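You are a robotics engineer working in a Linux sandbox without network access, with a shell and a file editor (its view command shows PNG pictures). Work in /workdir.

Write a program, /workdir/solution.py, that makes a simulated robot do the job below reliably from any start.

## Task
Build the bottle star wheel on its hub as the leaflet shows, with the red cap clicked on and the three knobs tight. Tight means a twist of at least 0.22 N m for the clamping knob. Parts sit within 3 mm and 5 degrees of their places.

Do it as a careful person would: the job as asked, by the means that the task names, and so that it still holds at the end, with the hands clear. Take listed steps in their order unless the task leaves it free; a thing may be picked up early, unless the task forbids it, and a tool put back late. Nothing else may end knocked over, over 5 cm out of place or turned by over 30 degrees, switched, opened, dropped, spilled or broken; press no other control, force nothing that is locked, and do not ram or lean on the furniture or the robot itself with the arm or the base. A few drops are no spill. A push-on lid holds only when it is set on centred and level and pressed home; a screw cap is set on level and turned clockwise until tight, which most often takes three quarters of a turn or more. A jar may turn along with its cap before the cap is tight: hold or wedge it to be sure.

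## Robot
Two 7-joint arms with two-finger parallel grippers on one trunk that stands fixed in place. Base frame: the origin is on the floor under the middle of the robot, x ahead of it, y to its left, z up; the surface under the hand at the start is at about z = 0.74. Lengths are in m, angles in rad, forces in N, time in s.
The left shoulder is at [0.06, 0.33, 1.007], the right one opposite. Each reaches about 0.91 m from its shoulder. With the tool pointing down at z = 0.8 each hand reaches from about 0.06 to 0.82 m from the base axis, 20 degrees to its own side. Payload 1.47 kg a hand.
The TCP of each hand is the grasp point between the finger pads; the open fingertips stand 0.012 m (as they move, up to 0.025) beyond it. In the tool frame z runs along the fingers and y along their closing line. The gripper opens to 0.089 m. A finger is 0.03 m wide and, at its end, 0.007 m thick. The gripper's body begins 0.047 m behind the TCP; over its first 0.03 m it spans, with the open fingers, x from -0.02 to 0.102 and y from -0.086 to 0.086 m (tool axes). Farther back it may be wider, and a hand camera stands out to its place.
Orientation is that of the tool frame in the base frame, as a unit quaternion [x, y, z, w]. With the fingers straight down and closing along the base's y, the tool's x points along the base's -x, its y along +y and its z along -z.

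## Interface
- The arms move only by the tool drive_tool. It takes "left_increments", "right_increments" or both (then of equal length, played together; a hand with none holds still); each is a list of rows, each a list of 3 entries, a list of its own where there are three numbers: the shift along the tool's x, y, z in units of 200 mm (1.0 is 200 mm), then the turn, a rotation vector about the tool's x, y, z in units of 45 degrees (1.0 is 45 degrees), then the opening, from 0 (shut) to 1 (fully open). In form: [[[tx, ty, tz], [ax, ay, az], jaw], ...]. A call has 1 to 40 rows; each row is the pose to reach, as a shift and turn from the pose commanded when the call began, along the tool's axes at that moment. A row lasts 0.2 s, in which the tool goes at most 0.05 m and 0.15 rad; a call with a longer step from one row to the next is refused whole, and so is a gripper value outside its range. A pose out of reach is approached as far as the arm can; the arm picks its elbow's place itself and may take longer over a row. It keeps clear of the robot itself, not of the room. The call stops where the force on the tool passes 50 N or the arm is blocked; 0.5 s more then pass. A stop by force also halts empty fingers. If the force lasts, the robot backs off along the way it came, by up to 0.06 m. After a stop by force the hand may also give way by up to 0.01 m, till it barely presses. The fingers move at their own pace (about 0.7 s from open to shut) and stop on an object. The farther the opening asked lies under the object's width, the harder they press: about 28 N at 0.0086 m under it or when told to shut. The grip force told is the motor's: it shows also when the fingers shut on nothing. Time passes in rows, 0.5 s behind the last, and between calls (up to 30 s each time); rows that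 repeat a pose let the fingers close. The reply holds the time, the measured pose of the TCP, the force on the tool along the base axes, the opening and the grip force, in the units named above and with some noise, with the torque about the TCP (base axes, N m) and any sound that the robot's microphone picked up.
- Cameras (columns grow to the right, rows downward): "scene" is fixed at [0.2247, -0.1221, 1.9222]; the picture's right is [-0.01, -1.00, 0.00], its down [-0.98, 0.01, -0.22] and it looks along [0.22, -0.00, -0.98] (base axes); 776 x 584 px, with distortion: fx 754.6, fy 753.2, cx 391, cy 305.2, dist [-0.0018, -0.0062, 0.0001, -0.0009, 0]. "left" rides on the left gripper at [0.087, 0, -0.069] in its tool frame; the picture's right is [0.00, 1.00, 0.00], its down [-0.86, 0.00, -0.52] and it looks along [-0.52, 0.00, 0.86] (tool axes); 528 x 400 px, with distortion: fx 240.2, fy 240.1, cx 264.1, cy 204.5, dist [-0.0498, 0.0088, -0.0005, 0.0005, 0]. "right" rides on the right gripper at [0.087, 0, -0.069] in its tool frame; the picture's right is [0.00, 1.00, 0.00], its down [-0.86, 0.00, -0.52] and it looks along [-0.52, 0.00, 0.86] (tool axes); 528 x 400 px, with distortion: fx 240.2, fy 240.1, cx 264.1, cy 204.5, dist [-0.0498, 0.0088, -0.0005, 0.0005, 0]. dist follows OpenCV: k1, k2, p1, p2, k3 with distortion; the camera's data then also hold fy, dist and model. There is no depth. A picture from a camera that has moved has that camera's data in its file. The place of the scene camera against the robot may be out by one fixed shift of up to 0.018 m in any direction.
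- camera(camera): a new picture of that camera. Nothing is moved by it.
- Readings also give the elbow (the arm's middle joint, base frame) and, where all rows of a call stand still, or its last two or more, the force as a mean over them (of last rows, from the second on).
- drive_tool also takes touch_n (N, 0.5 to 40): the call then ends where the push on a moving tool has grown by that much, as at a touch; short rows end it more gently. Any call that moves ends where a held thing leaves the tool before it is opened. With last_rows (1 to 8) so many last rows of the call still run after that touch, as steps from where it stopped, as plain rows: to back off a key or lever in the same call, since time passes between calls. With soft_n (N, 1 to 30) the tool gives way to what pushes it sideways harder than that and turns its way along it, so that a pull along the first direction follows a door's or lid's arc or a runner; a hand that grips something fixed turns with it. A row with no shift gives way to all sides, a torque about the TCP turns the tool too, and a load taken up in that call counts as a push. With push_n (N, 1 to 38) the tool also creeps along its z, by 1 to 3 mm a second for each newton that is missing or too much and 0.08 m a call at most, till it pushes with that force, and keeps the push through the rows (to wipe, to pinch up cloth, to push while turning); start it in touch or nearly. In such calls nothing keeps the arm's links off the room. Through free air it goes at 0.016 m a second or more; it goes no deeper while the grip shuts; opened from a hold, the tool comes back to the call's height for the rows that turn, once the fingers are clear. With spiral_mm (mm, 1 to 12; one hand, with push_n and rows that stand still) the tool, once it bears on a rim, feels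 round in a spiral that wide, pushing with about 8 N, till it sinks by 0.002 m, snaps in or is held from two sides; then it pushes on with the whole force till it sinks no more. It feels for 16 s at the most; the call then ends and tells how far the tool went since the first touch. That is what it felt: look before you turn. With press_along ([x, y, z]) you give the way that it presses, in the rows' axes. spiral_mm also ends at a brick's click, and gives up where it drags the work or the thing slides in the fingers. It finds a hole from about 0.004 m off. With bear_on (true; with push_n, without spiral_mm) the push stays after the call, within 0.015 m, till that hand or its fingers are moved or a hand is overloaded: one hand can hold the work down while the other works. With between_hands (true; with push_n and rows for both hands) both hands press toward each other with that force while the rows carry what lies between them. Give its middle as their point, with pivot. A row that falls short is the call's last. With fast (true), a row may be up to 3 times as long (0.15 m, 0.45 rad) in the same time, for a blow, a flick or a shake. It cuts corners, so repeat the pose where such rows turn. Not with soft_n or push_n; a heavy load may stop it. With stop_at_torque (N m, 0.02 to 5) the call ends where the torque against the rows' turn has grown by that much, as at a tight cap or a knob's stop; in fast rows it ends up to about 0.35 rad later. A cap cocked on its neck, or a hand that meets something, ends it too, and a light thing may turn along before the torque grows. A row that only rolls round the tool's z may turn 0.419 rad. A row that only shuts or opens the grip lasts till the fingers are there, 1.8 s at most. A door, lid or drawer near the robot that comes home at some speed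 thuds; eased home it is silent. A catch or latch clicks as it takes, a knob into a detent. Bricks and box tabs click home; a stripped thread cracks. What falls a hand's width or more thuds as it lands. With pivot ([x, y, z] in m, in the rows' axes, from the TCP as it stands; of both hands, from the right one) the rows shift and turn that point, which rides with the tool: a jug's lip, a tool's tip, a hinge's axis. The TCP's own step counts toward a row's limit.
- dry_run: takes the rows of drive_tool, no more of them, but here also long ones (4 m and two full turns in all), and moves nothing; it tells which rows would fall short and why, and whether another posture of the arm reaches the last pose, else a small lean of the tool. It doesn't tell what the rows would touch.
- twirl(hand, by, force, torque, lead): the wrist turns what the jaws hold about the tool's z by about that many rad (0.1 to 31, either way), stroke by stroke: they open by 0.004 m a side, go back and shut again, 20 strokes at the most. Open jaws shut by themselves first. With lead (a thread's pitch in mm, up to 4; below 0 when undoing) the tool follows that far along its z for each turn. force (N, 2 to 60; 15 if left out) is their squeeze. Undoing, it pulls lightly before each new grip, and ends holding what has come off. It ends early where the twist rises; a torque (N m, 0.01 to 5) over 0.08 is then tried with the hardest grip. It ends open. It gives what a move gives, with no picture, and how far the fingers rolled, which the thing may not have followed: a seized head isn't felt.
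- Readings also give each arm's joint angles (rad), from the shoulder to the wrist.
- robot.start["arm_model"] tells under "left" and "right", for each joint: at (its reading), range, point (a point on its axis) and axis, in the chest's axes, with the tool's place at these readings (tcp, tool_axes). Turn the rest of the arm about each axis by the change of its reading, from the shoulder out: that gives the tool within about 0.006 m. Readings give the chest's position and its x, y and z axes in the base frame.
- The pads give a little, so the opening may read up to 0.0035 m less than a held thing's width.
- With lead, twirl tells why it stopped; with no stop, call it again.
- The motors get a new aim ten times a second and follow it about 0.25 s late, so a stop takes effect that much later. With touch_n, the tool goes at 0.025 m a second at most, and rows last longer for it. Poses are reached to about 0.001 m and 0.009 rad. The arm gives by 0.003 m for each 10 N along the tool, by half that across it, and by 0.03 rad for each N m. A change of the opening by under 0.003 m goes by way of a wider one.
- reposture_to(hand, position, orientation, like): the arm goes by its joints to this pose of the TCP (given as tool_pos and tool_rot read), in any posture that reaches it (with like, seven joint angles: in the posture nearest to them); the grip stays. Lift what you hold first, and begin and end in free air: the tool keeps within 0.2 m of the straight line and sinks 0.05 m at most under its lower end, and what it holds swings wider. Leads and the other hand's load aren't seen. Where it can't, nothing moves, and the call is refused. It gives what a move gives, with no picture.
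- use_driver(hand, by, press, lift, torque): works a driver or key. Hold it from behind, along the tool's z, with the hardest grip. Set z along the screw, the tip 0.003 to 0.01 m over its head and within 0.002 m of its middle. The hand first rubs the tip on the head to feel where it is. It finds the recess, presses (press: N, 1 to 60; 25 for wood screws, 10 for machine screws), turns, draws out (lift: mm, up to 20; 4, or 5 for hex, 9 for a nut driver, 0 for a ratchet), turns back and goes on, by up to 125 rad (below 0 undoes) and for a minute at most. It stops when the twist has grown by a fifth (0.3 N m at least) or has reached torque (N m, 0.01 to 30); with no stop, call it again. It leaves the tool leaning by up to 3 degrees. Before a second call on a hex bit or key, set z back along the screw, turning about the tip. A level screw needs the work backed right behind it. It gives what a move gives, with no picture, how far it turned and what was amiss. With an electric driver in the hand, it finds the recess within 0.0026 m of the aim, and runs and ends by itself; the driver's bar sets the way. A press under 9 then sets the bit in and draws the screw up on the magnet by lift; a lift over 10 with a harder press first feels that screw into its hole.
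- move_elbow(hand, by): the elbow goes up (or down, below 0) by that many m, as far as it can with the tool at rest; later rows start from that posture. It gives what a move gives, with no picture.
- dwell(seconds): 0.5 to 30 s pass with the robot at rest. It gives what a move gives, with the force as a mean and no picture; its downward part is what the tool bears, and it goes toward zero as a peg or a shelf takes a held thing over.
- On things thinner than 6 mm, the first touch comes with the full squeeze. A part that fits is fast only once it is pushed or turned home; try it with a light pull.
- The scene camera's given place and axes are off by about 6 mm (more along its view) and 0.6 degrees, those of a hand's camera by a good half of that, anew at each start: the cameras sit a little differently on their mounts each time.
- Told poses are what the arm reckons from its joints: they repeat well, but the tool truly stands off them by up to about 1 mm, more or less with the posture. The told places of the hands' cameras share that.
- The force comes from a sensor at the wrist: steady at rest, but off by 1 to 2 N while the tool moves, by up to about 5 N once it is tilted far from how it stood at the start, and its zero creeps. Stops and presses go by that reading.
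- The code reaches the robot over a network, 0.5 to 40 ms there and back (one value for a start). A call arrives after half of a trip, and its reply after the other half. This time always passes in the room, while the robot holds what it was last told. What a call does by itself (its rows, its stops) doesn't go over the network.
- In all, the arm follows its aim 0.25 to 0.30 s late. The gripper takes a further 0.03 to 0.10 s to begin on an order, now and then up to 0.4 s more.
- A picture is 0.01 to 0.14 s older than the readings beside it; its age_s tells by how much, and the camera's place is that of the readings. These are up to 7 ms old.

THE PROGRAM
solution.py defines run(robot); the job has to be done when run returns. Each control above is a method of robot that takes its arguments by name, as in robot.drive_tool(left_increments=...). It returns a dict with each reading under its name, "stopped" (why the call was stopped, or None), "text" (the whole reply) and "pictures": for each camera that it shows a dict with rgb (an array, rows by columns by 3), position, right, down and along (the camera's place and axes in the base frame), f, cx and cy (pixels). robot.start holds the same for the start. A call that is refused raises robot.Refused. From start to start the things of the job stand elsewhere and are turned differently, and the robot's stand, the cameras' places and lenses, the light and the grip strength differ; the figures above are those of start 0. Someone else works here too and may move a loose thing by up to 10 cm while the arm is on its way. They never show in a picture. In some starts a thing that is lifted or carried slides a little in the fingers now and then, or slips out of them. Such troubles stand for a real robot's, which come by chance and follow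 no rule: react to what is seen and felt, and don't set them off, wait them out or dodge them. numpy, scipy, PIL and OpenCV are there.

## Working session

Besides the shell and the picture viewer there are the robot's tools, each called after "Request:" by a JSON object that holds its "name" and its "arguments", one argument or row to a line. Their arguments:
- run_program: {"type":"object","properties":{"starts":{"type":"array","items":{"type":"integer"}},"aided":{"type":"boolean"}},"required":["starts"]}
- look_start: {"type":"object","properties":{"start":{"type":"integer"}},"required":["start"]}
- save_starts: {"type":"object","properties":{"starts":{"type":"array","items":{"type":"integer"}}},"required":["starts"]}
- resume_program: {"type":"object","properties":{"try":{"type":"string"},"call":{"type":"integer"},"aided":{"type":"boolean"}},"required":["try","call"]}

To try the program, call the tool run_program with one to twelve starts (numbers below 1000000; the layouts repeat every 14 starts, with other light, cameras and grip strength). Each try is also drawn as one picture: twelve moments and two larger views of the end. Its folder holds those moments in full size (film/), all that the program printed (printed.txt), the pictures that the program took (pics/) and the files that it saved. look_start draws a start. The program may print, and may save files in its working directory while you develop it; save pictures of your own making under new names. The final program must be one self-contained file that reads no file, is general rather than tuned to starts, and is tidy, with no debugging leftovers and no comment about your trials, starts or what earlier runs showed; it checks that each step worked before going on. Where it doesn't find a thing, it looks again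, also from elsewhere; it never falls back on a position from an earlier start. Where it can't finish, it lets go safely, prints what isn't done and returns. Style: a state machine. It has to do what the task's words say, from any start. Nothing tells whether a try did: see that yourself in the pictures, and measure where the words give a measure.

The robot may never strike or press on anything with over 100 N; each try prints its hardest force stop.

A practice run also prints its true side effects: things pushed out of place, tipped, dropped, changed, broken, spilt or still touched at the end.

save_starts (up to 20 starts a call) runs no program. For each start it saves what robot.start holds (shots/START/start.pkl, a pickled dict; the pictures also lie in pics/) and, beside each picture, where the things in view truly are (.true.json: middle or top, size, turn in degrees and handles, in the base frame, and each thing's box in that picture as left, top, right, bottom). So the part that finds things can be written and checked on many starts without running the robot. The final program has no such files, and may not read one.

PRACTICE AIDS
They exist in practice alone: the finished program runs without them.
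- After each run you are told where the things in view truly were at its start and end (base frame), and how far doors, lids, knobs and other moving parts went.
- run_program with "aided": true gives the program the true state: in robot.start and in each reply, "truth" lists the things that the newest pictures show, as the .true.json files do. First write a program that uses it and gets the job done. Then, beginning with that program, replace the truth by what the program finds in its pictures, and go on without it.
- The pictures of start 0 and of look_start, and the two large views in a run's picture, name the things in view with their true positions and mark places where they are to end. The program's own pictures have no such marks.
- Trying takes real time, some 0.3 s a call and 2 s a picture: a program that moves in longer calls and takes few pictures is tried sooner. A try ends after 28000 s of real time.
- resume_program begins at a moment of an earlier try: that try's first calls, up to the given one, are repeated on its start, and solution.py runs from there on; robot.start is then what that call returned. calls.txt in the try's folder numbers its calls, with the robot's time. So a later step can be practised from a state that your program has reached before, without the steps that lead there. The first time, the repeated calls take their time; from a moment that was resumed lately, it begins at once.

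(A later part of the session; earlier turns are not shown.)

```bash
cd /workdir; cat dev/src/40_plan.py
```

```text
# ---------------------------------------------------------------- room for the hand

MARGINS = (1, 2, 3, 5, 8)     # mm that the hand keeps off things when it grips or lets go
TRAVEL_MARGIN = 25            # mm that it keeps off them on its way
TRAVEL_FLOOR = 0.085          # its height over the table on its way, clear of a standing pad
JAW_GAP = 0.005               # between each open finger and the part


@lru_cache(maxsize=None)
def gripper_points(millimetres):
    """Points all over the hand at this opening, close together on the fingers."""
    points = []
    for box in gripper_boxes(millimetres * MM):
        spacing = 4 * MM if box[2] > -0.02 else 8 * MM if box[2] > -0.1 else 16 * MM
        steps = [np.linspace(-1, 1, int(2 * half / spacing) + 2) for half in box[3:]]
        grid = np.stack(np.meshgrid(*steps), -1).reshape(-1, 3)
        points.append(box[:3] + grid[np.abs(grid).max(1) == 1] * box[3:])
    return np.vstack(points)


def hand_points(*openings):
    return np.vstack([gripper_points(round(opening / MM)) for opening in openings])


class Room:
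    """The heights that the hand has to stay above, grown sideways by several margins."""

    def __init__(self, things, wall):
        heights = relief(things) / MM
        heights = np.where(heights > 0, np.minimum(heights + 1.5, 255), 0).astype(np.uint8)
        heights |= cv2.resize(np.uint8(wall) * 255, heights.shape[::-1], interpolation=cv2.INTER_NEAREST)
        self.grown = {margin: cv2.dilate(heights, round_brush(margin)) for margin in (0, *MARGINS)}
        self.grown[TRAVEL_MARGIN] = cv2.dilate(heights, np.ones((2 * TRAVEL_MARGIN,) * 2))

    def lack(self, points, margin):
        """How far the points have to rise to be clear; below zero if they are."""
        return (TABLE_Z + MM * self.grown[margin][cells(points, MM)] - points[..., 2]).max(-1)

    def clearance(self, points):
        """The widest margin that the points keep, 0 if they would touch something."""
        points = points[points[:, 2] < TABLE_Z + 0.26]
        return next((margin for margin in MARGINS[::-1] if self.lack(points, margin) <= 0), 0)

    def height(self, pose, points, floor):
        """The height of the tool at which these points of it travel safely."""
        points = apply(pose, points[::3])
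        return pose[2, 3] + max(self.lack(points, TRAVEL_MARGIN), TABLE_Z + floor - points[:, 2].min()) + 0.02

    def reaches(self, arm, pose, points):
        """Whether the arm reaches the pose, and the height over it at which it travels."""
        rise = max(0, self.height(pose, points, TRAVEL_FLOOR) - pose[2, 3])
        return all(arm.posture(shifted(pose, UP * height)) is not None for height in (rise + 0.01, 0))

    def route(self, arm, start, joints, goal, points, floor, step=0.04, turn=0.13):
        """A way up, across and down to the goal that the arm can follow, and its joints there."""
        for spins in (0, 1, -1):
            across = [start] + line(start, goal, step, turn, spins)
            heights = np.array([max(pose[2, 3], self.height(pose, points, floor)) for pose in across])
            apart = np.abs(np.arange(len(across)) - np.arange(len(across))[:, None])
            heights = (heights - 0.018 * np.maximum(apart - 1, 0)).max(1)
            across = [shifted(pose, UP * (height - pose[2, 3])) for pose, height in zip(across, heights)]
            path = (line(start, across[0], 0.025, turn) + across[:1]) * bool(heights[0] > start[2, 3] + 0.005)
            path += across[1:] + line(across[-1], goal, 0.025, turn) * bool(heights[-1] > goal[2, 3])
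            trail = arm.follow(joints, path)
            if trail:
                return path, trail[-1]
        return None, None


# ---------------------------------------------------------------- grips

class Pinch:
    """Two opposite places where a shape can be squeezed, in mm and degrees.

    The fingers close across width along one of the azimuths (any, if None), on a patch
    of this breadth round the centre between two heights.  In a grip for fitting the
    part, the tool is along its axis with the fingertips at the height tip.
    """

    def __init__(self, width, heights, tip=None, azimuths=None, centre=(0, 0), breadth=0):
        self.width, self.tip, self.azimuths = width * MM, tip, azimuths
        self.centre = np.r_[centre, 0] * MM
        self.patch = np.array(list(product(np.linspace(-breadth / 2, breadth / 2, 3), np.arange(*heights, 1.0)))) * MM

    def frames(self, pose):
        """Frames on the part whose y is a closing line, for the part at this pose."""
        level = np.degrees(np.arctan2(pose[2, 1], pose[2, 0])) + 90 if abs(pose[2, 2]) < 0.99 else -np.degrees(heading(pose))
        return [upright(self.centre, (azimuth - 90) * DEG) for azimuth in self.azimuths or level + np.arange(0, 360, 15)]


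PINCHES = {SPACER: [Pinch(20, (1, 30), 18)],
           PAD: [Pinch(7.5, (55, 70), 57.5, (0, 180), (6.05, 0), 24), Pinch(25.4, (3, 70), 57.5, (90, 270), (6.05, 0), 7),
                 Pinch(20.3, (3, 54), None, (0, 180), (-0.35, 0), 15), Pinch(15.8, (3, 54), None, (90, 270), (-7.55, 0), 5)],
           DISC: [Pinch(39.5, (7, 20), 11)],
           CAP: [Pinch(29.6, (1, 16), 5)],
           WASHER: [Pinch(21.6, (0, 3), -2.5), Pinch(21.6, (0, 3), 3)],
           KNOB: [Pinch(30, (28, 41), 31, range(30, 360, 60)), Pinch(33, (28, 41)), Pinch(15.6, (1, 27))]}
RIGHTINGS = [(0,), (90, -90), (180,)]     # leans at which a part may be set down, the best first


class Plan:
    """A move of a thing by an arm; hold is the tool's pose on the thing, seat is where it is fitted."""

    def __init__(self, arm, thing, hold, width, goal, seat=None, droop=0.0, way=()):
        self.arm, self.thing, self.hold, self.width = arm, thing, hold, width
        self.goal, self.seat, self.droop, self.way = goal, seat, droop, list(way)
        self.lookout = []     # the tool's way from beside the thing to just over it

    @property
    def opening(self):
        return self.width + 2 * JAW_GAP

    def points(self):
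        """The hand and its load, along the tool's axes."""
        return np.vstack([hand_points(self.width), apply(inverse(self.hold), self.thing.shape.skin)])


def way_out(tool):
    """The direction nearest to straight up in which open fingers keep their gap from a part."""
    return unit(UP - tool[2, 1] * tool[:3, 1])


def slides_off(shape, pose, hold, width):
    """Whether the fingers squeeze nothing but the pinch, and open ones pass the part on their way out."""
    shut, parted = (apply(hold, hand_points(opening)[::2]) for opening in (width + 2 * MM, width + 2 * JAW_GAP))
    rising = parted + np.arange(0, 2 * shape.reach, 5 * MM)[:, None, None] * (way_out(pose @ hold) @ pose[:3, :3])
    near = [points[np.linalg.norm(points - shape.middle, axis=-1) < shape.reach + 2 * MM] for points in (shut, rising)]
    return shape.distance(near[0]).min(initial=1) > -0.6 * MM and shape.distance(near[1]).min(initial=1) > 1.2 * MM


def fitting_grips(thing):
    for pinch in PINCHES[thing.shape]:
        if pinch.tip is not None:
            for base in pinch.frames(thing.pose):
                yield base @ frame(UP * (pinch.tip * MM + fingertip(pinch.width))) @ about("y", np.pi), pinch


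def turning_grips(thing, room, leans):
    """Grips from which the thing can be set down at one of these leans: score, hold, width, axes."""
    shape, offsets = thing.shape, np.array(list(product(np.arange(-40, 41, 2), np.arange(-70, 71, 2)))) * MM
    for pinch in PINCHES[shape]:
        gaps = pinch.width / 2 + np.array([MM, JAW_GAP + MM, JAW_GAP + 0.007])
        tips = np.array(list(product(np.linspace(-0.016, 0.016, 5), [*gaps, *-gaps], (0, -0.006, -0.013, -0.025))))
        for slant, rest in product(np.arange(-180, 180, 15), leans):
            tool = about("y", np.pi + slant * DEG)
            if not -47 < wrapped(slant + rest, 360) < 62:
                continue
            patch = pinch.patch @ tool[np.ix_((0, 2), (0, 2))] - offsets[:, None]
            covered = (np.abs(patch[..., 0]) < 0.014) & (patch[..., 1] < -0.5 * MM) & (patch[..., 1] > -0.03)
            usable = covered.sum(1) >= min(21, len(pinch.patch) - 3)
            patch, covered, places = patch[usable], covered[usable], np.insert(offsets[usable], 1, 0, 1)
            middle = (patch * covered[..., None]).sum(1) / covered.sum(1)[:, None]
            scores = np.minimum(covered.sum(1) / 3, 16) - 150 * np.linalg.norm(middle + (0, 0.01), axis=1)
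            for base in pinch.frames(thing.pose):
                source, axes = thing.pose @ base @ tool, (about("y", rest * DEG) @ inverse(base))[:3, :3]
                tilts = np.array([np.degrees(np.arctan2(source[2, 0], -source[2, 2])), wrapped(slant + rest, 360)])
                if abs(source[2, 1]) > 0.5 or not -47 < tilts[0] < 62:
                    continue
                fingers, landed = tips + places[:, None], shape.resting(axes, np.zeros(2), 0) @ base @ tool
                free = (room.lack(apply(source, fingers), 3) < -1.5 * MM) & (apply(landed, fingers)[..., 2].min(1) > 2 * MM)
                free[free] = shape.distance(apply(base @ tool, fingers[free])).min(1, initial=1) > 0.3 * MM
                if free.any():
                    best = np.where(free, scores, -np.inf).argmax()
                    hold = base @ tool @ frame(places[best] - UP * fingertip(pinch.width))
                    yield scores[best] - 0.002 * np.sum((tilts - 5) ** 2), hold, pinch.width, axes


# ---------------------------------------------------------------- handling a star plate

# A plate is held by the tip of one arm, where it would swivel if it were carried level.
# So it is tipped up as it is lifted, laid on the far stud, and levelled on that.
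PLATE_WIDTH = 0.028
HINGE = frame((0.103, 0, 0.006))
STUD_TOP = 0.112


def drooped(angle):
    return HINGE @ about("y", -angle) @ inverse(HINGE)


def tipping(room, pose, hold, droop):
    """The tool's way from the grip until the plate hangs clear, even if it swivels."""
    path, rise = [], 0.0
    for angle in np.arange(3, 67, 3) * DEG:
        skin = apply(pose @ drooped(angle), PLATE.skin)
        rise = max(rise, room.lack(skin, 0) + 2 * MM, apply(pose, PLATE.skin)[:, 2].min() - skin[:, 2].min())
        path.append(shifted(pose @ drooped(min(angle, droop)) @ hold, UP * rise))
    return path


def levelling(level, hold, droop, swivel):
    """The tool's way while the plate, hanging at droop + swivel, is levelled on the far stud."""
    path = []
    for share in np.linspace(1, 0, int((droop + swivel) / (3 * DEG)) + 2):
        angle = share * (droop + swivel)
        hinge = (-0.042, 0, 0) + apply(about("y", -angle), (0.145 + 0.025 * np.sin(angle), 0, 0.006))
        path.append(level @ frame(hinge - HINGE[:3, 3]) @ drooped(share * droop) @ hold)
    return path


def hanging_points(hold, droop):
    plates = [apply(inverse(hold) @ drooped(angle * DEG - droop), PLATE.skin) for angle in (droop / DEG, 45, 66)]
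    return np.vstack([hand_points(PLATE_WIDTH), *plates])


# ---------------------------------------------------------------- choosing the next move

class Seat:
    """Where a part belongs; it meets its guide entry mm higher, and is let go drop mm higher."""

    def __init__(self, shape, pose, entry, drop):
        self.shape, self.pose, self.entry, self.drop = shape, pose, entry * MM, drop * MM

    def turns(self):
        return np.arange(self.shape.fold or 24) * 2 * np.pi / (self.shape.fold or 24)

    def bears(self, thing, higher=2 * MM):
        """Whether the thing stands upright over this seat, at most so much higher than it belongs."""
        shift = thing.pose[:3, 3] - self.pose[:3, 3]
        return (thing.shape is self.shape and np.linalg.norm(shift[:2]) < 2.5 * MM
                and -3 * MM < shift[2] < higher and lean(thing.pose) < 4 * DEG)


class Planner:
    """Plans on what is known of the table; after setbacks chance has a say, so that other ways get tried."""

    def __init__(self, arms, things, wall, top, setbacks):
        self.arms, self.things, self.wall, self.top, self.setbacks = arms, things, wall, top, setbacks
        self.hub = next(thing for thing in things if thing.shape is HUB)
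        self.random = np.random.default_rng(setbacks)
        self.rooms = {}

    def chance(self):
        return self.random.normal(0, 0.5 * np.clip(self.setbacks - 1, 0, 4))

    def room(self, without=None):
        if without not in self.rooms:
            self.rooms[without] = Room([thing for thing in self.things if thing is not without], self.wall)
        return self.rooms[without]

    def covered(self, thing):
        others = [other for other in self.things if other.loose and other is not thing
                  and np.linalg.norm(other.middle - thing.middle) < other.shape.reach + thing.shape.reach]
        top = thing.middle + 0.85 * (thing.skin - thing.middle)
        return bool(others) and (TABLE_Z + relief(others)[cells(top, MM)] - top[:, 2]).max() > 8 * MM

    def next_move(self, seats):
        """The fitting of a part if one can be fitted, else a move that makes way for that."""
        shape, arm = seats[0].shape, self.arms[0]
        away = {thing: np.linalg.norm((thing.middle - self.hub.middle)[:2]) for thing in self.things if thing.loose}
        loose = sorted(away, key=lambda thing: away[thing] + 0.2 * self.chance())
        parts = [thing for thing in loose if thing.shape is shape]
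        small = [thing for thing in loose if thing.shape is not PLATE]

        def crowding(things):
            return (other for other in small if other not in things and other.moves < 2 and any(
                other.shape.distance(apply(inverse(other.pose), thing.skin)).min() < 0.06 for thing in things))

        if shape is PLATE:
            under = [thing for thing in small if away[thing] < 0.135 + 0.025 * (lean(thing.pose) > 30 * DEG)
                     + 0.06 * all(other.posture(tool_down(thing.middle + 0.2 * UP, np.pi / 2 * other.side)) is None for other in self.arms)]
            plans = chain(map(self.setting_down, chain(under, crowding(under))),
                          (self.laying(thing, seats[0]) for thing in parts), map(self.setting_down, crowding(parts)))
        else:
            parts.sort(key=lambda thing: arm.posture(tool_down(thing.middle, np.pi / 2 * arm.side)) is None)
            plans = chain((self.fitting(thing, seats) for thing in parts), map(self.setting_down, chain(parts, crowding(parts))))
        for plan in filter(None, plans):
            return plan
        raise Trouble(f"there is no way to fit a {shape.name}")

    def lookout(self, arm, grip, opening):
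        """A way from beside a grip to just over it, so that the camera sees the part from two places."""
        room, points = self.room(), hand_points(opening + 0.03)
        over, ways = shifted(grip @ frame((0, 0, -0.025)), UP * 0.02), []
        for aside in ((0, 0.07), (0, -0.07), (0, 0.04), (0, -0.04), (0.05, 0), (-0.05, 0)):
            steps = [over] + line(over, over @ frame((*aside, 0)), 0.012, 1)
            rises = np.maximum.accumulate([max(0, room.lack(apply(step, points), 8) + 0.012) for step in steps])
            beside, above, near = (shifted(steps[k], UP * rises[j]) for k, j in ((-1, -1), (0, -1), (0, 0)))
            cost = beside[2, 3] + 0.2 * np.linalg.norm(beside[:3, 3] - arm.shoulder) - 1.5 * np.linalg.norm(aside)
            ways.append((cost, [beside] + line(beside, above, 0.025, 0.1) + line(above, near, 0.02, 0.1)))
        for _, way in sorted(ways, key=lambda entry: entry[0]):
            if room.reaches(arm, way[0], points) and arm.follow(arm.posture(way[0]), way + line(way[-1], grip, 0.02, 0.1)):
                return way
        return []

    def workable(self, plan):
        """Whether the arm can look at the part first, and can rise with it at both ends of the move."""
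        room, grip = self.room(plan.thing), plan.thing.pose @ plan.hold
        if plan.way or all(room.reaches(plan.arm, pose, plan.points()) for pose in (grip, plan.goal @ plan.hold)):
            plan.lookout = self.lookout(plan.arm, grip, plan.opening)
        return bool(plan.lookout)

    def fitting(self, thing, seats):
        if lean(thing.pose) > 30 * DEG or self.covered(thing):
            return None
        room, options = self.room(thing), []
        seats = [seat for seat in seats if seat.bears(thing, seat.entry)] or seats
        for hold, pinch in fitting_grips(thing):
            points = hand_points(pinch.width, pinch.width + 2 * JAW_GAP)
            source = room.clearance(apply(thing.pose @ hold, points))
            if source < 2 or not slides_off(thing.shape, thing.pose, hold, pinch.width):
                continue
            for number, seat in enumerate(seats):
                for turn in seat.turns()[::1 if thing.shape.fold else 2]:
                    goal = seat.pose @ upright(UP * seat.drop, turn)
                    target = room.clearance(apply(goal @ hold, points))
                    swing = abs(wrapped(heading(goal @ hold) - heading(thing.pose @ hold)))
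                    score = min(source, 5) + min(target, 5) + (source + target) / 8 - 0.4 * swing
                    score -= 2 * PINCHES[thing.shape].index(pinch) + 0.5 * number + self.chance()
                    if target >= 1:
                        options.append((score, hold, pinch.width, goal, seat))
        options.sort(key=lambda option: -option[0])
        for arm in self.arms:
            reaches = lru_cache(None)(lambda key: arm.posture(np.frombuffer(key).reshape(4, 4)) is not None)
            for _, hold, width, goal, seat in options:
                plan = Plan(arm, thing, hold, width, goal, seat)
                if all(reaches(np.round(pose @ hold, 4).tobytes()) for pose in (thing.pose, goal)) and self.workable(plan):
                    return plan
        return None

    def free_spots(self, thing):
        """Clear places on the table within reach of the arm that is nearest the hub, the handiest first."""
        grid = centres(Finder.CELL)
        free = self.top & (self.room(thing).grown[2][cells(grid, MM)] == 0)
        space = cv2.distanceTransform(np.uint8(free), cv2.DIST_L2, 5)[::6, ::6].ravel() * Finder.CELL
        spots = grid[::6, ::6].reshape(-1, 2)
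        away = np.linalg.norm(spots - self.hub.middle[:2], axis=1)
        shoulder = min((arm.shoulder for arm in self.arms), key=lambda point: np.linalg.norm(point - self.hub.middle))
        good = ((space > thing.shape.radius + 0.016) & (away > 0.15 + thing.shape.reach) & (spots[:, 0] < self.hub.middle[0] + 0.15)
                & (np.linalg.norm(spots - shoulder[:2], axis=1) < 0.65))
        cost = away + 0.5 * np.linalg.norm(spots - thing.middle[:2], axis=1) - 8 * np.minimum(space, 0.05)
        return spots[good][np.argsort(cost[good])]

    def landing(self, arm, thing, hold, width, axes):
        """A pose on a free spot at which the arm can set the thing down and grip it anew, or None."""
        room, holds = self.room(thing), [(hold, width)]
        landed = Thing(thing.shape, thing.shape.resting(axes, AREA.mean(0), TABLE_Z))
        if axes[2, 2] < 0.9:
            grips = sorted(turning_grips(landed, Room([], self.wall & False), RIGHTINGS[int(axes[2, 2] < -0.9)]),
                           key=lambda grip: -grip[0])
            holds += islice(((grip[1], grip[2]) for grip in grips if slides_off(thing.shape, landed.pose, *grip[1:3])), 1)
            if len(holds) == 1:
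                return None
        points = np.vstack([apply(grip, hand_points(size, size + 2 * JAW_GAP)) for grip, size in holds] + [thing.shape.skin])
        facing = heading(thing.pose @ hold) - heading(landed.pose @ hold)
        for spot in self.free_spots(thing)[:360:3]:
            for turn in (0, 30, -30, 60, -60, 90, -90, 120, -120, 150, -150, 180):
                goal = thing.shape.resting(about("z", facing + turn * DEG)[:3, :3] @ axes, spot, TABLE_Z)
                if room.lack(apply(shifted(goal, UP * 1.5 * MM), points), 8) <= 0 and all(
                        room.reaches(arm, goal @ grip, apply(inverse(grip), points)) for grip, _ in holds):
                    return goal
        return None

    def setting_down(self, thing):
        """A move to a free spot that leaves the thing upright, or at least no worse than it is."""
        if self.covered(thing) or thing.moves > 5:
            return None
        room = self.room(thing)
        for leans in RIGHTINGS[:1 + round(lean(thing.pose) / (90 * DEG))]:
            grips = sorted(turning_grips(thing, room, leans), key=lambda grip: 3 * self.chance() - grip[0])
            usable = (grip[1:] for least in (3, 2) for grip in grips if self.graspable(thing, *grip[1:], least))
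            for (hold, width, axes), arm in product(islice(usable, 40), self.arms):
                plan = Plan(arm, thing, hold, width, thing.pose)
                if self.workable(plan):
                    plan.goal = self.landing(arm, thing, hold, width, axes)
                    if plan.goal is not None:
                        return plan
        return None

    def graspable(self, thing, hold, width, axes, margin):
        """Whether the fingers get round the thing with this margin, and off it once it has these axes."""
        grip = thing.pose @ hold
        points = apply(grip, hand_points(width, width + 2 * JAW_GAP))
        return (all(self.room(thing).lack(points + way_out(grip) * rise, margin) <= 0 for rise in (0, 0.012, 0.024, 0.036))
                and slides_off(thing.shape, thing.pose, hold, width) and slides_off(thing.shape, frame(axes=axes), hold, width))

    def laying(self, thing, seat):
        """The fitting of a plate, tipped as far as an arm can manage."""
        room, points = self.room(thing), hand_points(PLATE_WIDTH, PLATE_WIDTH + 2 * JAW_GAP)
        for droop, flip, arm in product(np.radians((55, 45, 30, 15, 0)), (0, np.pi), self.arms):
            options = []
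            for tip, side, deep in product(np.radians(range(0, 360, 60)), np.radians((60, 180, 300)), (-0.001, 0.002, 0.007)):
                hold = frame((0.111, 0, fingertip(PLATE_WIDTH) - deep)) @ about("y", np.pi) @ about("z", flip)
                source, goal = thing.pose @ about("z", tip), seat.pose @ about("z", side)
                drop = max(seat.drop, room.lack(apply(goal @ hold, points), 2))
                clear = room.clearance(apply(source @ hold, points))
                if (clear >= 2 or deep < 0 and room.lack(apply(source @ hold, points), 2) < 2 * MM) and drop < 0.01:
                    cost = abs(wrapped(heading(goal) - heading(source))) - 0.3 * clear
                    cost += 300 * abs(deep - (0.002 if droop > 40 * DEG else 0.007)) + self.chance()
                    options.append((cost, source, shifted(goal, UP * drop), hold))
            for _, source, goal, hold in sorted(options, key=lambda option: option[0]):
                way = self.plate_way(arm, room, source, goal, hold, droop)
                if way:
                    thing.pose, plan = source, Plan(arm, thing, hold, PLATE_WIDTH, goal, seat, droop, way)
                    if self.workable(plan):
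                        return plan
        return None

    def plate_way(self, arm, room, source, goal, hold, droop):
        """The tool's whole way with a plate, if the arm can keep to it."""
        level = shifted(goal, UP * (self.hub.pose[2, 3] + STUD_TOP - goal[2, 3]))
        up, down = tipping(room, source, hold, droop), levelling(level, hold, droop, 60 * DEG - droop)
        joints = arm.posture(source @ hold)
        if joints is None or any(arm.posture(pose) is None for pose in (goal @ hold, up[-1], down[0])):
            return None
        if room.clearance(np.vstack([apply(shifted(pose, UP * 3 * MM), hand_points(PLATE_WIDTH)) for pose in up[::3] + down[::3]])) < 1:
            return None
        trail, down = arm.follow(joints, up), down + line(down[-1], goal @ hold, 0.02, 0.1)
        across, joints = room.route(arm, up[-1], trail[-1], down[0], hanging_points(hold, droop), 0) if trail else (None, None)
        return up + across + down if across and arm.follow(joints, down) else None


def leaflet(hub):
    """The seats of each step of the leaflet, for a hub at this pose."""
    def on_studs(shape, height, drop):
        return [Seat(shape, hub @ frame(np.r_[stud, height] * MM), STUD_TOP / MM - height, drop) for stud in STUDS]

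    def on_post(shape, height, entry, drop):
        return [Seat(shape, hub @ frame(UP * height * MM), entry - height, drop)]

    slots = [Seat(PAD, hub @ about("z", angle * DEG) @ frame((0.0699, 0, 0.035)), 54, 0.5) for angle in range(30, 360, 60)]
    return [on_post(PLATE, 35, 112, 1), on_studs(SPACER, 47, 0.5), on_post(PLATE, 77, 112, 1), slots,
            on_post(DISC, 89, 112, 0.5), on_post(CAP, 110, 120, 0), on_studs(WASHER, 95, 4.5), on_studs(KNOB, 97.6, 0)]
```

```bash
cd /workdir; cat dev/src/45_bench.py
```

```text
# ---------------------------------------------------------------- knowing the table and getting about

LARGE = [PLATE, PLATE, DISC, HUB, RAIL, TRAY, RISER, RISER]
SMALL = [CAP] + [PAD] * 6 + [SPACER, WASHER, KNOB] * 3
PARTS = [PLATE, PLATE, DISC] + SMALL
ELBOW_DRIFT = 0.8     # rad that the upper arm may roll before the arm takes up a new posture


def looking_at(point, distance, yaw, tilt):
    """The tool's pose at which its camera has the point in the middle of the picture."""
    pose = tool_down((0, 0, 0), yaw * DEG, tilt * DEG)
    return shifted(pose, point - apply(pose @ CAMERA, (0, 0, distance)))


class Bench:
    """What is known of the things on the table, and the moves that go round them or look at them."""

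    def __init__(self, robot):
        self.rig = Rig(robot)
        self.arms = self.rig.arms[::-1]       # the arm at work comes first
        self.things, self.fitted, self.unsure = [], [], []
        self.wall = np.zeros(centres(Finder.CELL).shape[:2], bool)
        self.top = ~self.wall
        self.ready = False

    @property
    def hub(self):
        return next((thing for thing in self.things if thing.shape is HUB), None)

    def others(self, *left_out):
        return [thing for thing in self.things if thing not in left_out]

    def missing(self, shapes):
        shapes = list(shapes)
        for thing in self.things:
            if thing.shape in shapes:
                shapes.remove(thing.shape)
        return shapes

    def room(self, load=None):
        return Room(self.others(load), self.wall)

    def planner(self, setbacks):
        return Planner(self.arms, self.things, self.wall, self.top, setbacks)

    def seats(self):
        """The free seats of the first step of the leaflet that is not complete."""
        for seats in leaflet(self.hub.pose):
            free = [seat for seat in seats if not any(seat.bears(thing) for thing in self.fitted)]
            if free:
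                return free
        return []

    def count_as_fitted(self, thing, seat):
        turn = heading(thing.pose) - heading(seat.pose)
        thing.pose = seat.pose @ about("z", turn - wrapped(turn, 2 * np.pi / len(seat.turns())))
        thing.loose = False
        self.fitted.append(thing)

    def finder(self, views, *guesses):
        """A finder that also tries whether a part has fallen into its seat."""
        return Finder(views, self.things, [*guesses, *(Thing(seat.shape, seat.pose) for seat in self.seats())])

    # -- moving

    def use(self, arm):
        self.arms.sort(key=lambda other: other is not arm)
        self.park(self.arms[1])

    def park(self, arm):
        rest = tool_down((0.27, 0.66 * arm.side, 1.08), 135 * DEG * arm.side)
        if np.linalg.norm(twist_to(arm.pose, rest)[:3]) > 0.02:
            self.travel(arm, rest)

    def travel(self, arm, goal, points=None, load=None, floor=TRAVEL_FLOOR, then=(), pace=1.0):
        """Goes to the goal over everything, in a posture from which the arm can then go on."""
        room = self.room(load)
        points = hand_points(arm.opening, arm.jaw * FULL_OPEN) if points is None else points

        def route(start, joints, twist=np.pi):
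            path, joints = room.route(arm, start, joints, goal, points, floor, 0.04 * pace, 0.13 * pace)
            return path if path and abs(joints[2]) < twist and arm.follow(joints, then) is not None else None

        path = route(arm.aim, arm.joints, np.pi if load else ELBOW_DRIFT)
        if path is None:
            self.reposture(arm, goal, room.height(arm.aim, points, 0.2), route)
            path = route(arm.aim, arm.joints)
        stopped = arm.drive(path + [goal]) if path else "there is no way there"
        if stopped:
            DEV.note("NOT ARRIVED", stopped, goal, arm.pose, arm.joints)  #dev
            raise Trouble(f"the {arm.hand} arm did not arrive: {stopped}")

    def reposture(self, arm, goal, height, route):
        """Rises, and takes up a posture in free air from which there is a route to the goal."""
        home = np.array([0.36, 0.3 * arm.side, 1.08])
        for share in (0.25, 0.5, 0.75, 1):
            stage = frame((1 - share) * np.r_[goal[:2, 3], home[2]] + share * home, goal[:3, :3])
            joints = arm.posture(stage)
            if joints is not None and route(stage, joints):
                DEV.note("reposture", arm.hand, arm.joints, joints)  #dev
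                arm.slide(shifted(arm.aim, UP * max(0, height - arm.aim[2, 3])), 0.025)
                self.rig.call("reposture_to", hand=arm.hand, position=(stage[:3, 3] - arm.offset).tolist(), like=joints.tolist(),
                              orientation=Rotation.from_matrix(stage[:3, :3]).as_quat().tolist())
                arm.aim = arm.pose
                return

    # -- looking

    def sweep(self, turn):
        """Pictures from above the whole table, each half with its own hand."""
        views = []
        for arm in self.rig.arms:
            self.use(arm)
            arm.jaw = 1.0
            across = 0.02 + 0.135 * (np.arange(7) + turn % 2 / 2)
            for x, y in [(0.56, y) for y in across[::-1]] + [(0.34, y) for y in across]:
                poses = (looking_at(np.array([x, y * arm.side, 1.03]), 0, (yaw + 40 * (turn % 3)) * arm.side, 25)
                         for yaw in (90, 140, 190))
                for pose in islice((pose for pose in poses if arm.posture(pose) is not None), 1):
                    with suppress(Trouble):
                        self.travel(arm, pose, floor=0.14)
                        views.append(arm.look())
        return views

    def views_round(self, point, styles=((0.19, 10),) * 3, arms=None):
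        """Close pictures of a point from several sides, one for each distance and tilt in styles."""
        room, points = self.room(), hand_points(FULL_OPEN)

        def station(arm, yaw, distance, tilt):
            for turn, farther in product((0, 12, -12, 25, -25), (0, 0.04, 0.08)):
                pose = looking_at(point, distance + farther, yaw * arm.side, tilt + turn)
                if (tilt + turn < 50 and pose[2, 3] > TABLE_Z + 0.08 and room.lack(apply(pose, points), TRAVEL_MARGIN) < -0.02
                        and arm.posture(pose) is not None):
                    return pose
            return None

        sides = {arm: [yaw for yaw in range(-20, 290, 30) if station(arm, yaw, *styles[0]) is not None] for arm in arms or self.arms}
        arm = max(sides, key=lambda arm: min(len(sides[arm]), 7))
        self.use(arm)
        arm.jaw = 1.0
        yaws = np.percentile(sides[arm], np.linspace(10, 90, len(styles))) if sides[arm] else []
        poses = [pose for pose in (station(arm, yaw, *style) for yaw, style in zip(yaws, styles)) if pose is not None]
        if poses and abs(arm.posture(poses[-1])[6] - arm.joints[6]) < abs(arm.posture(poses[0])[6] - arm.joints[6]):
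            poses.reverse()
        views = []
        for pose in poses:
            with suppress(Trouble):
                self.travel(arm, pose)
                views.append(arm.look())
        return views

    def find_large(self, finder, shapes):
        for shape in self.missing(shapes):
            pose, score = finder.large(shape)
            DEV.note("large", shape.name, pose, score)  #dev
            if score > (0.38 if shape is RISER else 0.3):
                self.things.append(Thing(shape, pose, shape not in FIXTURES, score))
                finder.explain(self.things[-1])

    def find_small(self, finder, where=True):
        found = finder.gather(self.missing(SMALL), where & (cv2.dilate(np.uint8(self.top), round_brush(4)) > 0))
        DEV.things("small", found)  #dev
        self.things += found
        self.unsure += finder.unsure

    def survey(self, turn):
        """Finds all that is not on the hub anew; the first time, it also sets up the cameras and arms."""
        views = self.sweep(turn)
        if not self.ready:
            self.things = []
            finder = Finder(views, [])
            self.find_large(finder, LARGE)
            if self.hub is None or self.missing([PLATE]):
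                raise Trouble("the hub and a star plate are not in sight")
            self.top, self.wall = finder.ground(self.hub.middle)
            self.set_up_arms(views)
        guesses = [thing for thing in self.things if thing.loose]
        self.things, self.unsure = [self.hub, *self.fitted], []
        finder = self.finder(views, *guesses)
        self.find_large(finder, LARGE)
        self.top, self.wall = finder.ground(self.hub.middle)
        self.find_small(finder)

    def set_up_arms(self, views):
        """Finds how each camera sits, and corrects the arms so that both have the hub at one place."""
        hub, seen = self.hub, {}
        for arm in self.arms[:]:
            self.set_up_camera(arm, views)
            close = self.views_round(hub.middle, [(0.2, 10)] * 3, [arm])
            poses = [fit(HUB, hub.pose @ about("z", turn), close, self.others(hub), doubt(5, 0.3, 3), (10, 5, 3, 2))
                     for turn in np.arange(4) * np.pi / 2]
            seen[arm], score = max(poses, key=lambda entry: entry[1])
            DEV.note("hub seen", arm.hand, len(close), seen[arm], np.array([entry[1] for entry in poses]))  #dev
            if score < 0.3:
                raise Trouble(f"the {arm.hand} camera does not make out the hub")
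        first, second = seen.values()
        middle = nudged(first, twist_to(first, second) / 2)
        hub.pose = upright((*middle[:2, 3], TABLE_Z), heading(middle))
        for arm, pose in seen.items():
            shift = hub.pose[:3, 3] - pose[:3, 3]
            arm.offset, arm.aim = arm.offset + shift, shifted(arm.aim, shift)
            for view in (view for view in views if view.hand == arm.hand):
                view.tool = shifted(view.tool, shift)
        self.ready = True

    def set_up_camera(self, arm, views):
        plate = min((thing for thing in self.things if thing.shape is PLATE),
                    key=lambda thing: np.linalg.norm(thing.middle - arm.shoulder - (0.3, 0, 0)))
        close = self.views_round(plate.middle, [(0.2, 0), (0.19, 42), (0.26, -10), (0.17, 15), (0.2, 42), (0.2, 0)], [arm])
        fitted, score = fit(PLATE, plate.pose, close, reaches=(14, 9, 5))
        wide = best_views([view for view in views if view.hand == arm.hand], plate.middle, [], 3)
        unmoved = np.linalg.norm(twist_to(plate.pose, fitted)[:3]) < 0.008
        plate.pose, score = calibrate(PLATE, fitted, close + wide * bool(unmoved))
        DEV.note("calibrated", arm.hand, len(close), score, twist_to(CAMERA, self.rig.mounts[arm.hand]) * 1e3)  #dev
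        if score < 0.45:
            self.rig.mounts[arm.hand] = CAMERA
            raise Trouble(f"the {arm.hand} camera could not be set up")

    def inspect(self, point, *guesses, large=(PLATE, PLATE, DISC)):
        """Looks closely round a point: checks the loose things there and finds missing ones."""
        point = np.r_[point[:2], np.clip(point[2], TABLE_Z + 0.015, TABLE_Z + 0.1)]
        views = self.views_round(point, [(0.23 if self.missing(large) else 0.19, 10)] * 3)
        for thing in [thing for thing in self.things if thing.loose]:
            showing = best_views(views, thing.middle, self.others(thing), 3)
            if len(showing) > 1 and np.linalg.norm((thing.middle - point)[:2]) < 0.1 + thing.shape.radius:
                pose, score = refine(thing.shape, thing.pose, showing, self.others(thing))
                DEV.note("recheck", thing.shape.name, pose, twist_to(thing.pose, pose)[:3] * 1e3, thing.merit, score)  #dev
                if score > SURE:
                    thing.pose, thing.merit = pose, score
                elif score < 0.6 * thing.merit:
                    self.things.remove(thing)
        if views:
            finder = self.finder(views, *guesses)
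            self.find_large(finder, large)
            self.find_small(finder, np.linalg.norm(finder.grid - point[:2], axis=2) < 0.14)

    def find_again(self, thing):
        """Forgets a loose thing, and looks for it round where it was."""
        self.things.remove(thing)
        known = self.things[:]
        self.inspect(thing.middle, thing)
        for found in self.others(*known):
            found.moves = thing.moves

    def correction(self, views, load):
        """The small move from where the wheel is known to be to where these views have it."""
        top = [thing for thing in self.fitted if thing.shape in (PLATE, DISC)][-1:] or [self.hub]
        pose, score = fit(top[0].shape, top[0].pose, views, self.others(top[0], load) + [load], doubt(1, 0.4, 0.7), (5, 3, 2))
        change = twist_to(top[0].pose, pose)
        DEV.note("  wheel", change * 1e3, score)  #dev
        return pose @ inverse(top[0].pose) if score > 0.45 and np.linalg.norm(change[:3]) < 0.003 else np.eye(4)
```

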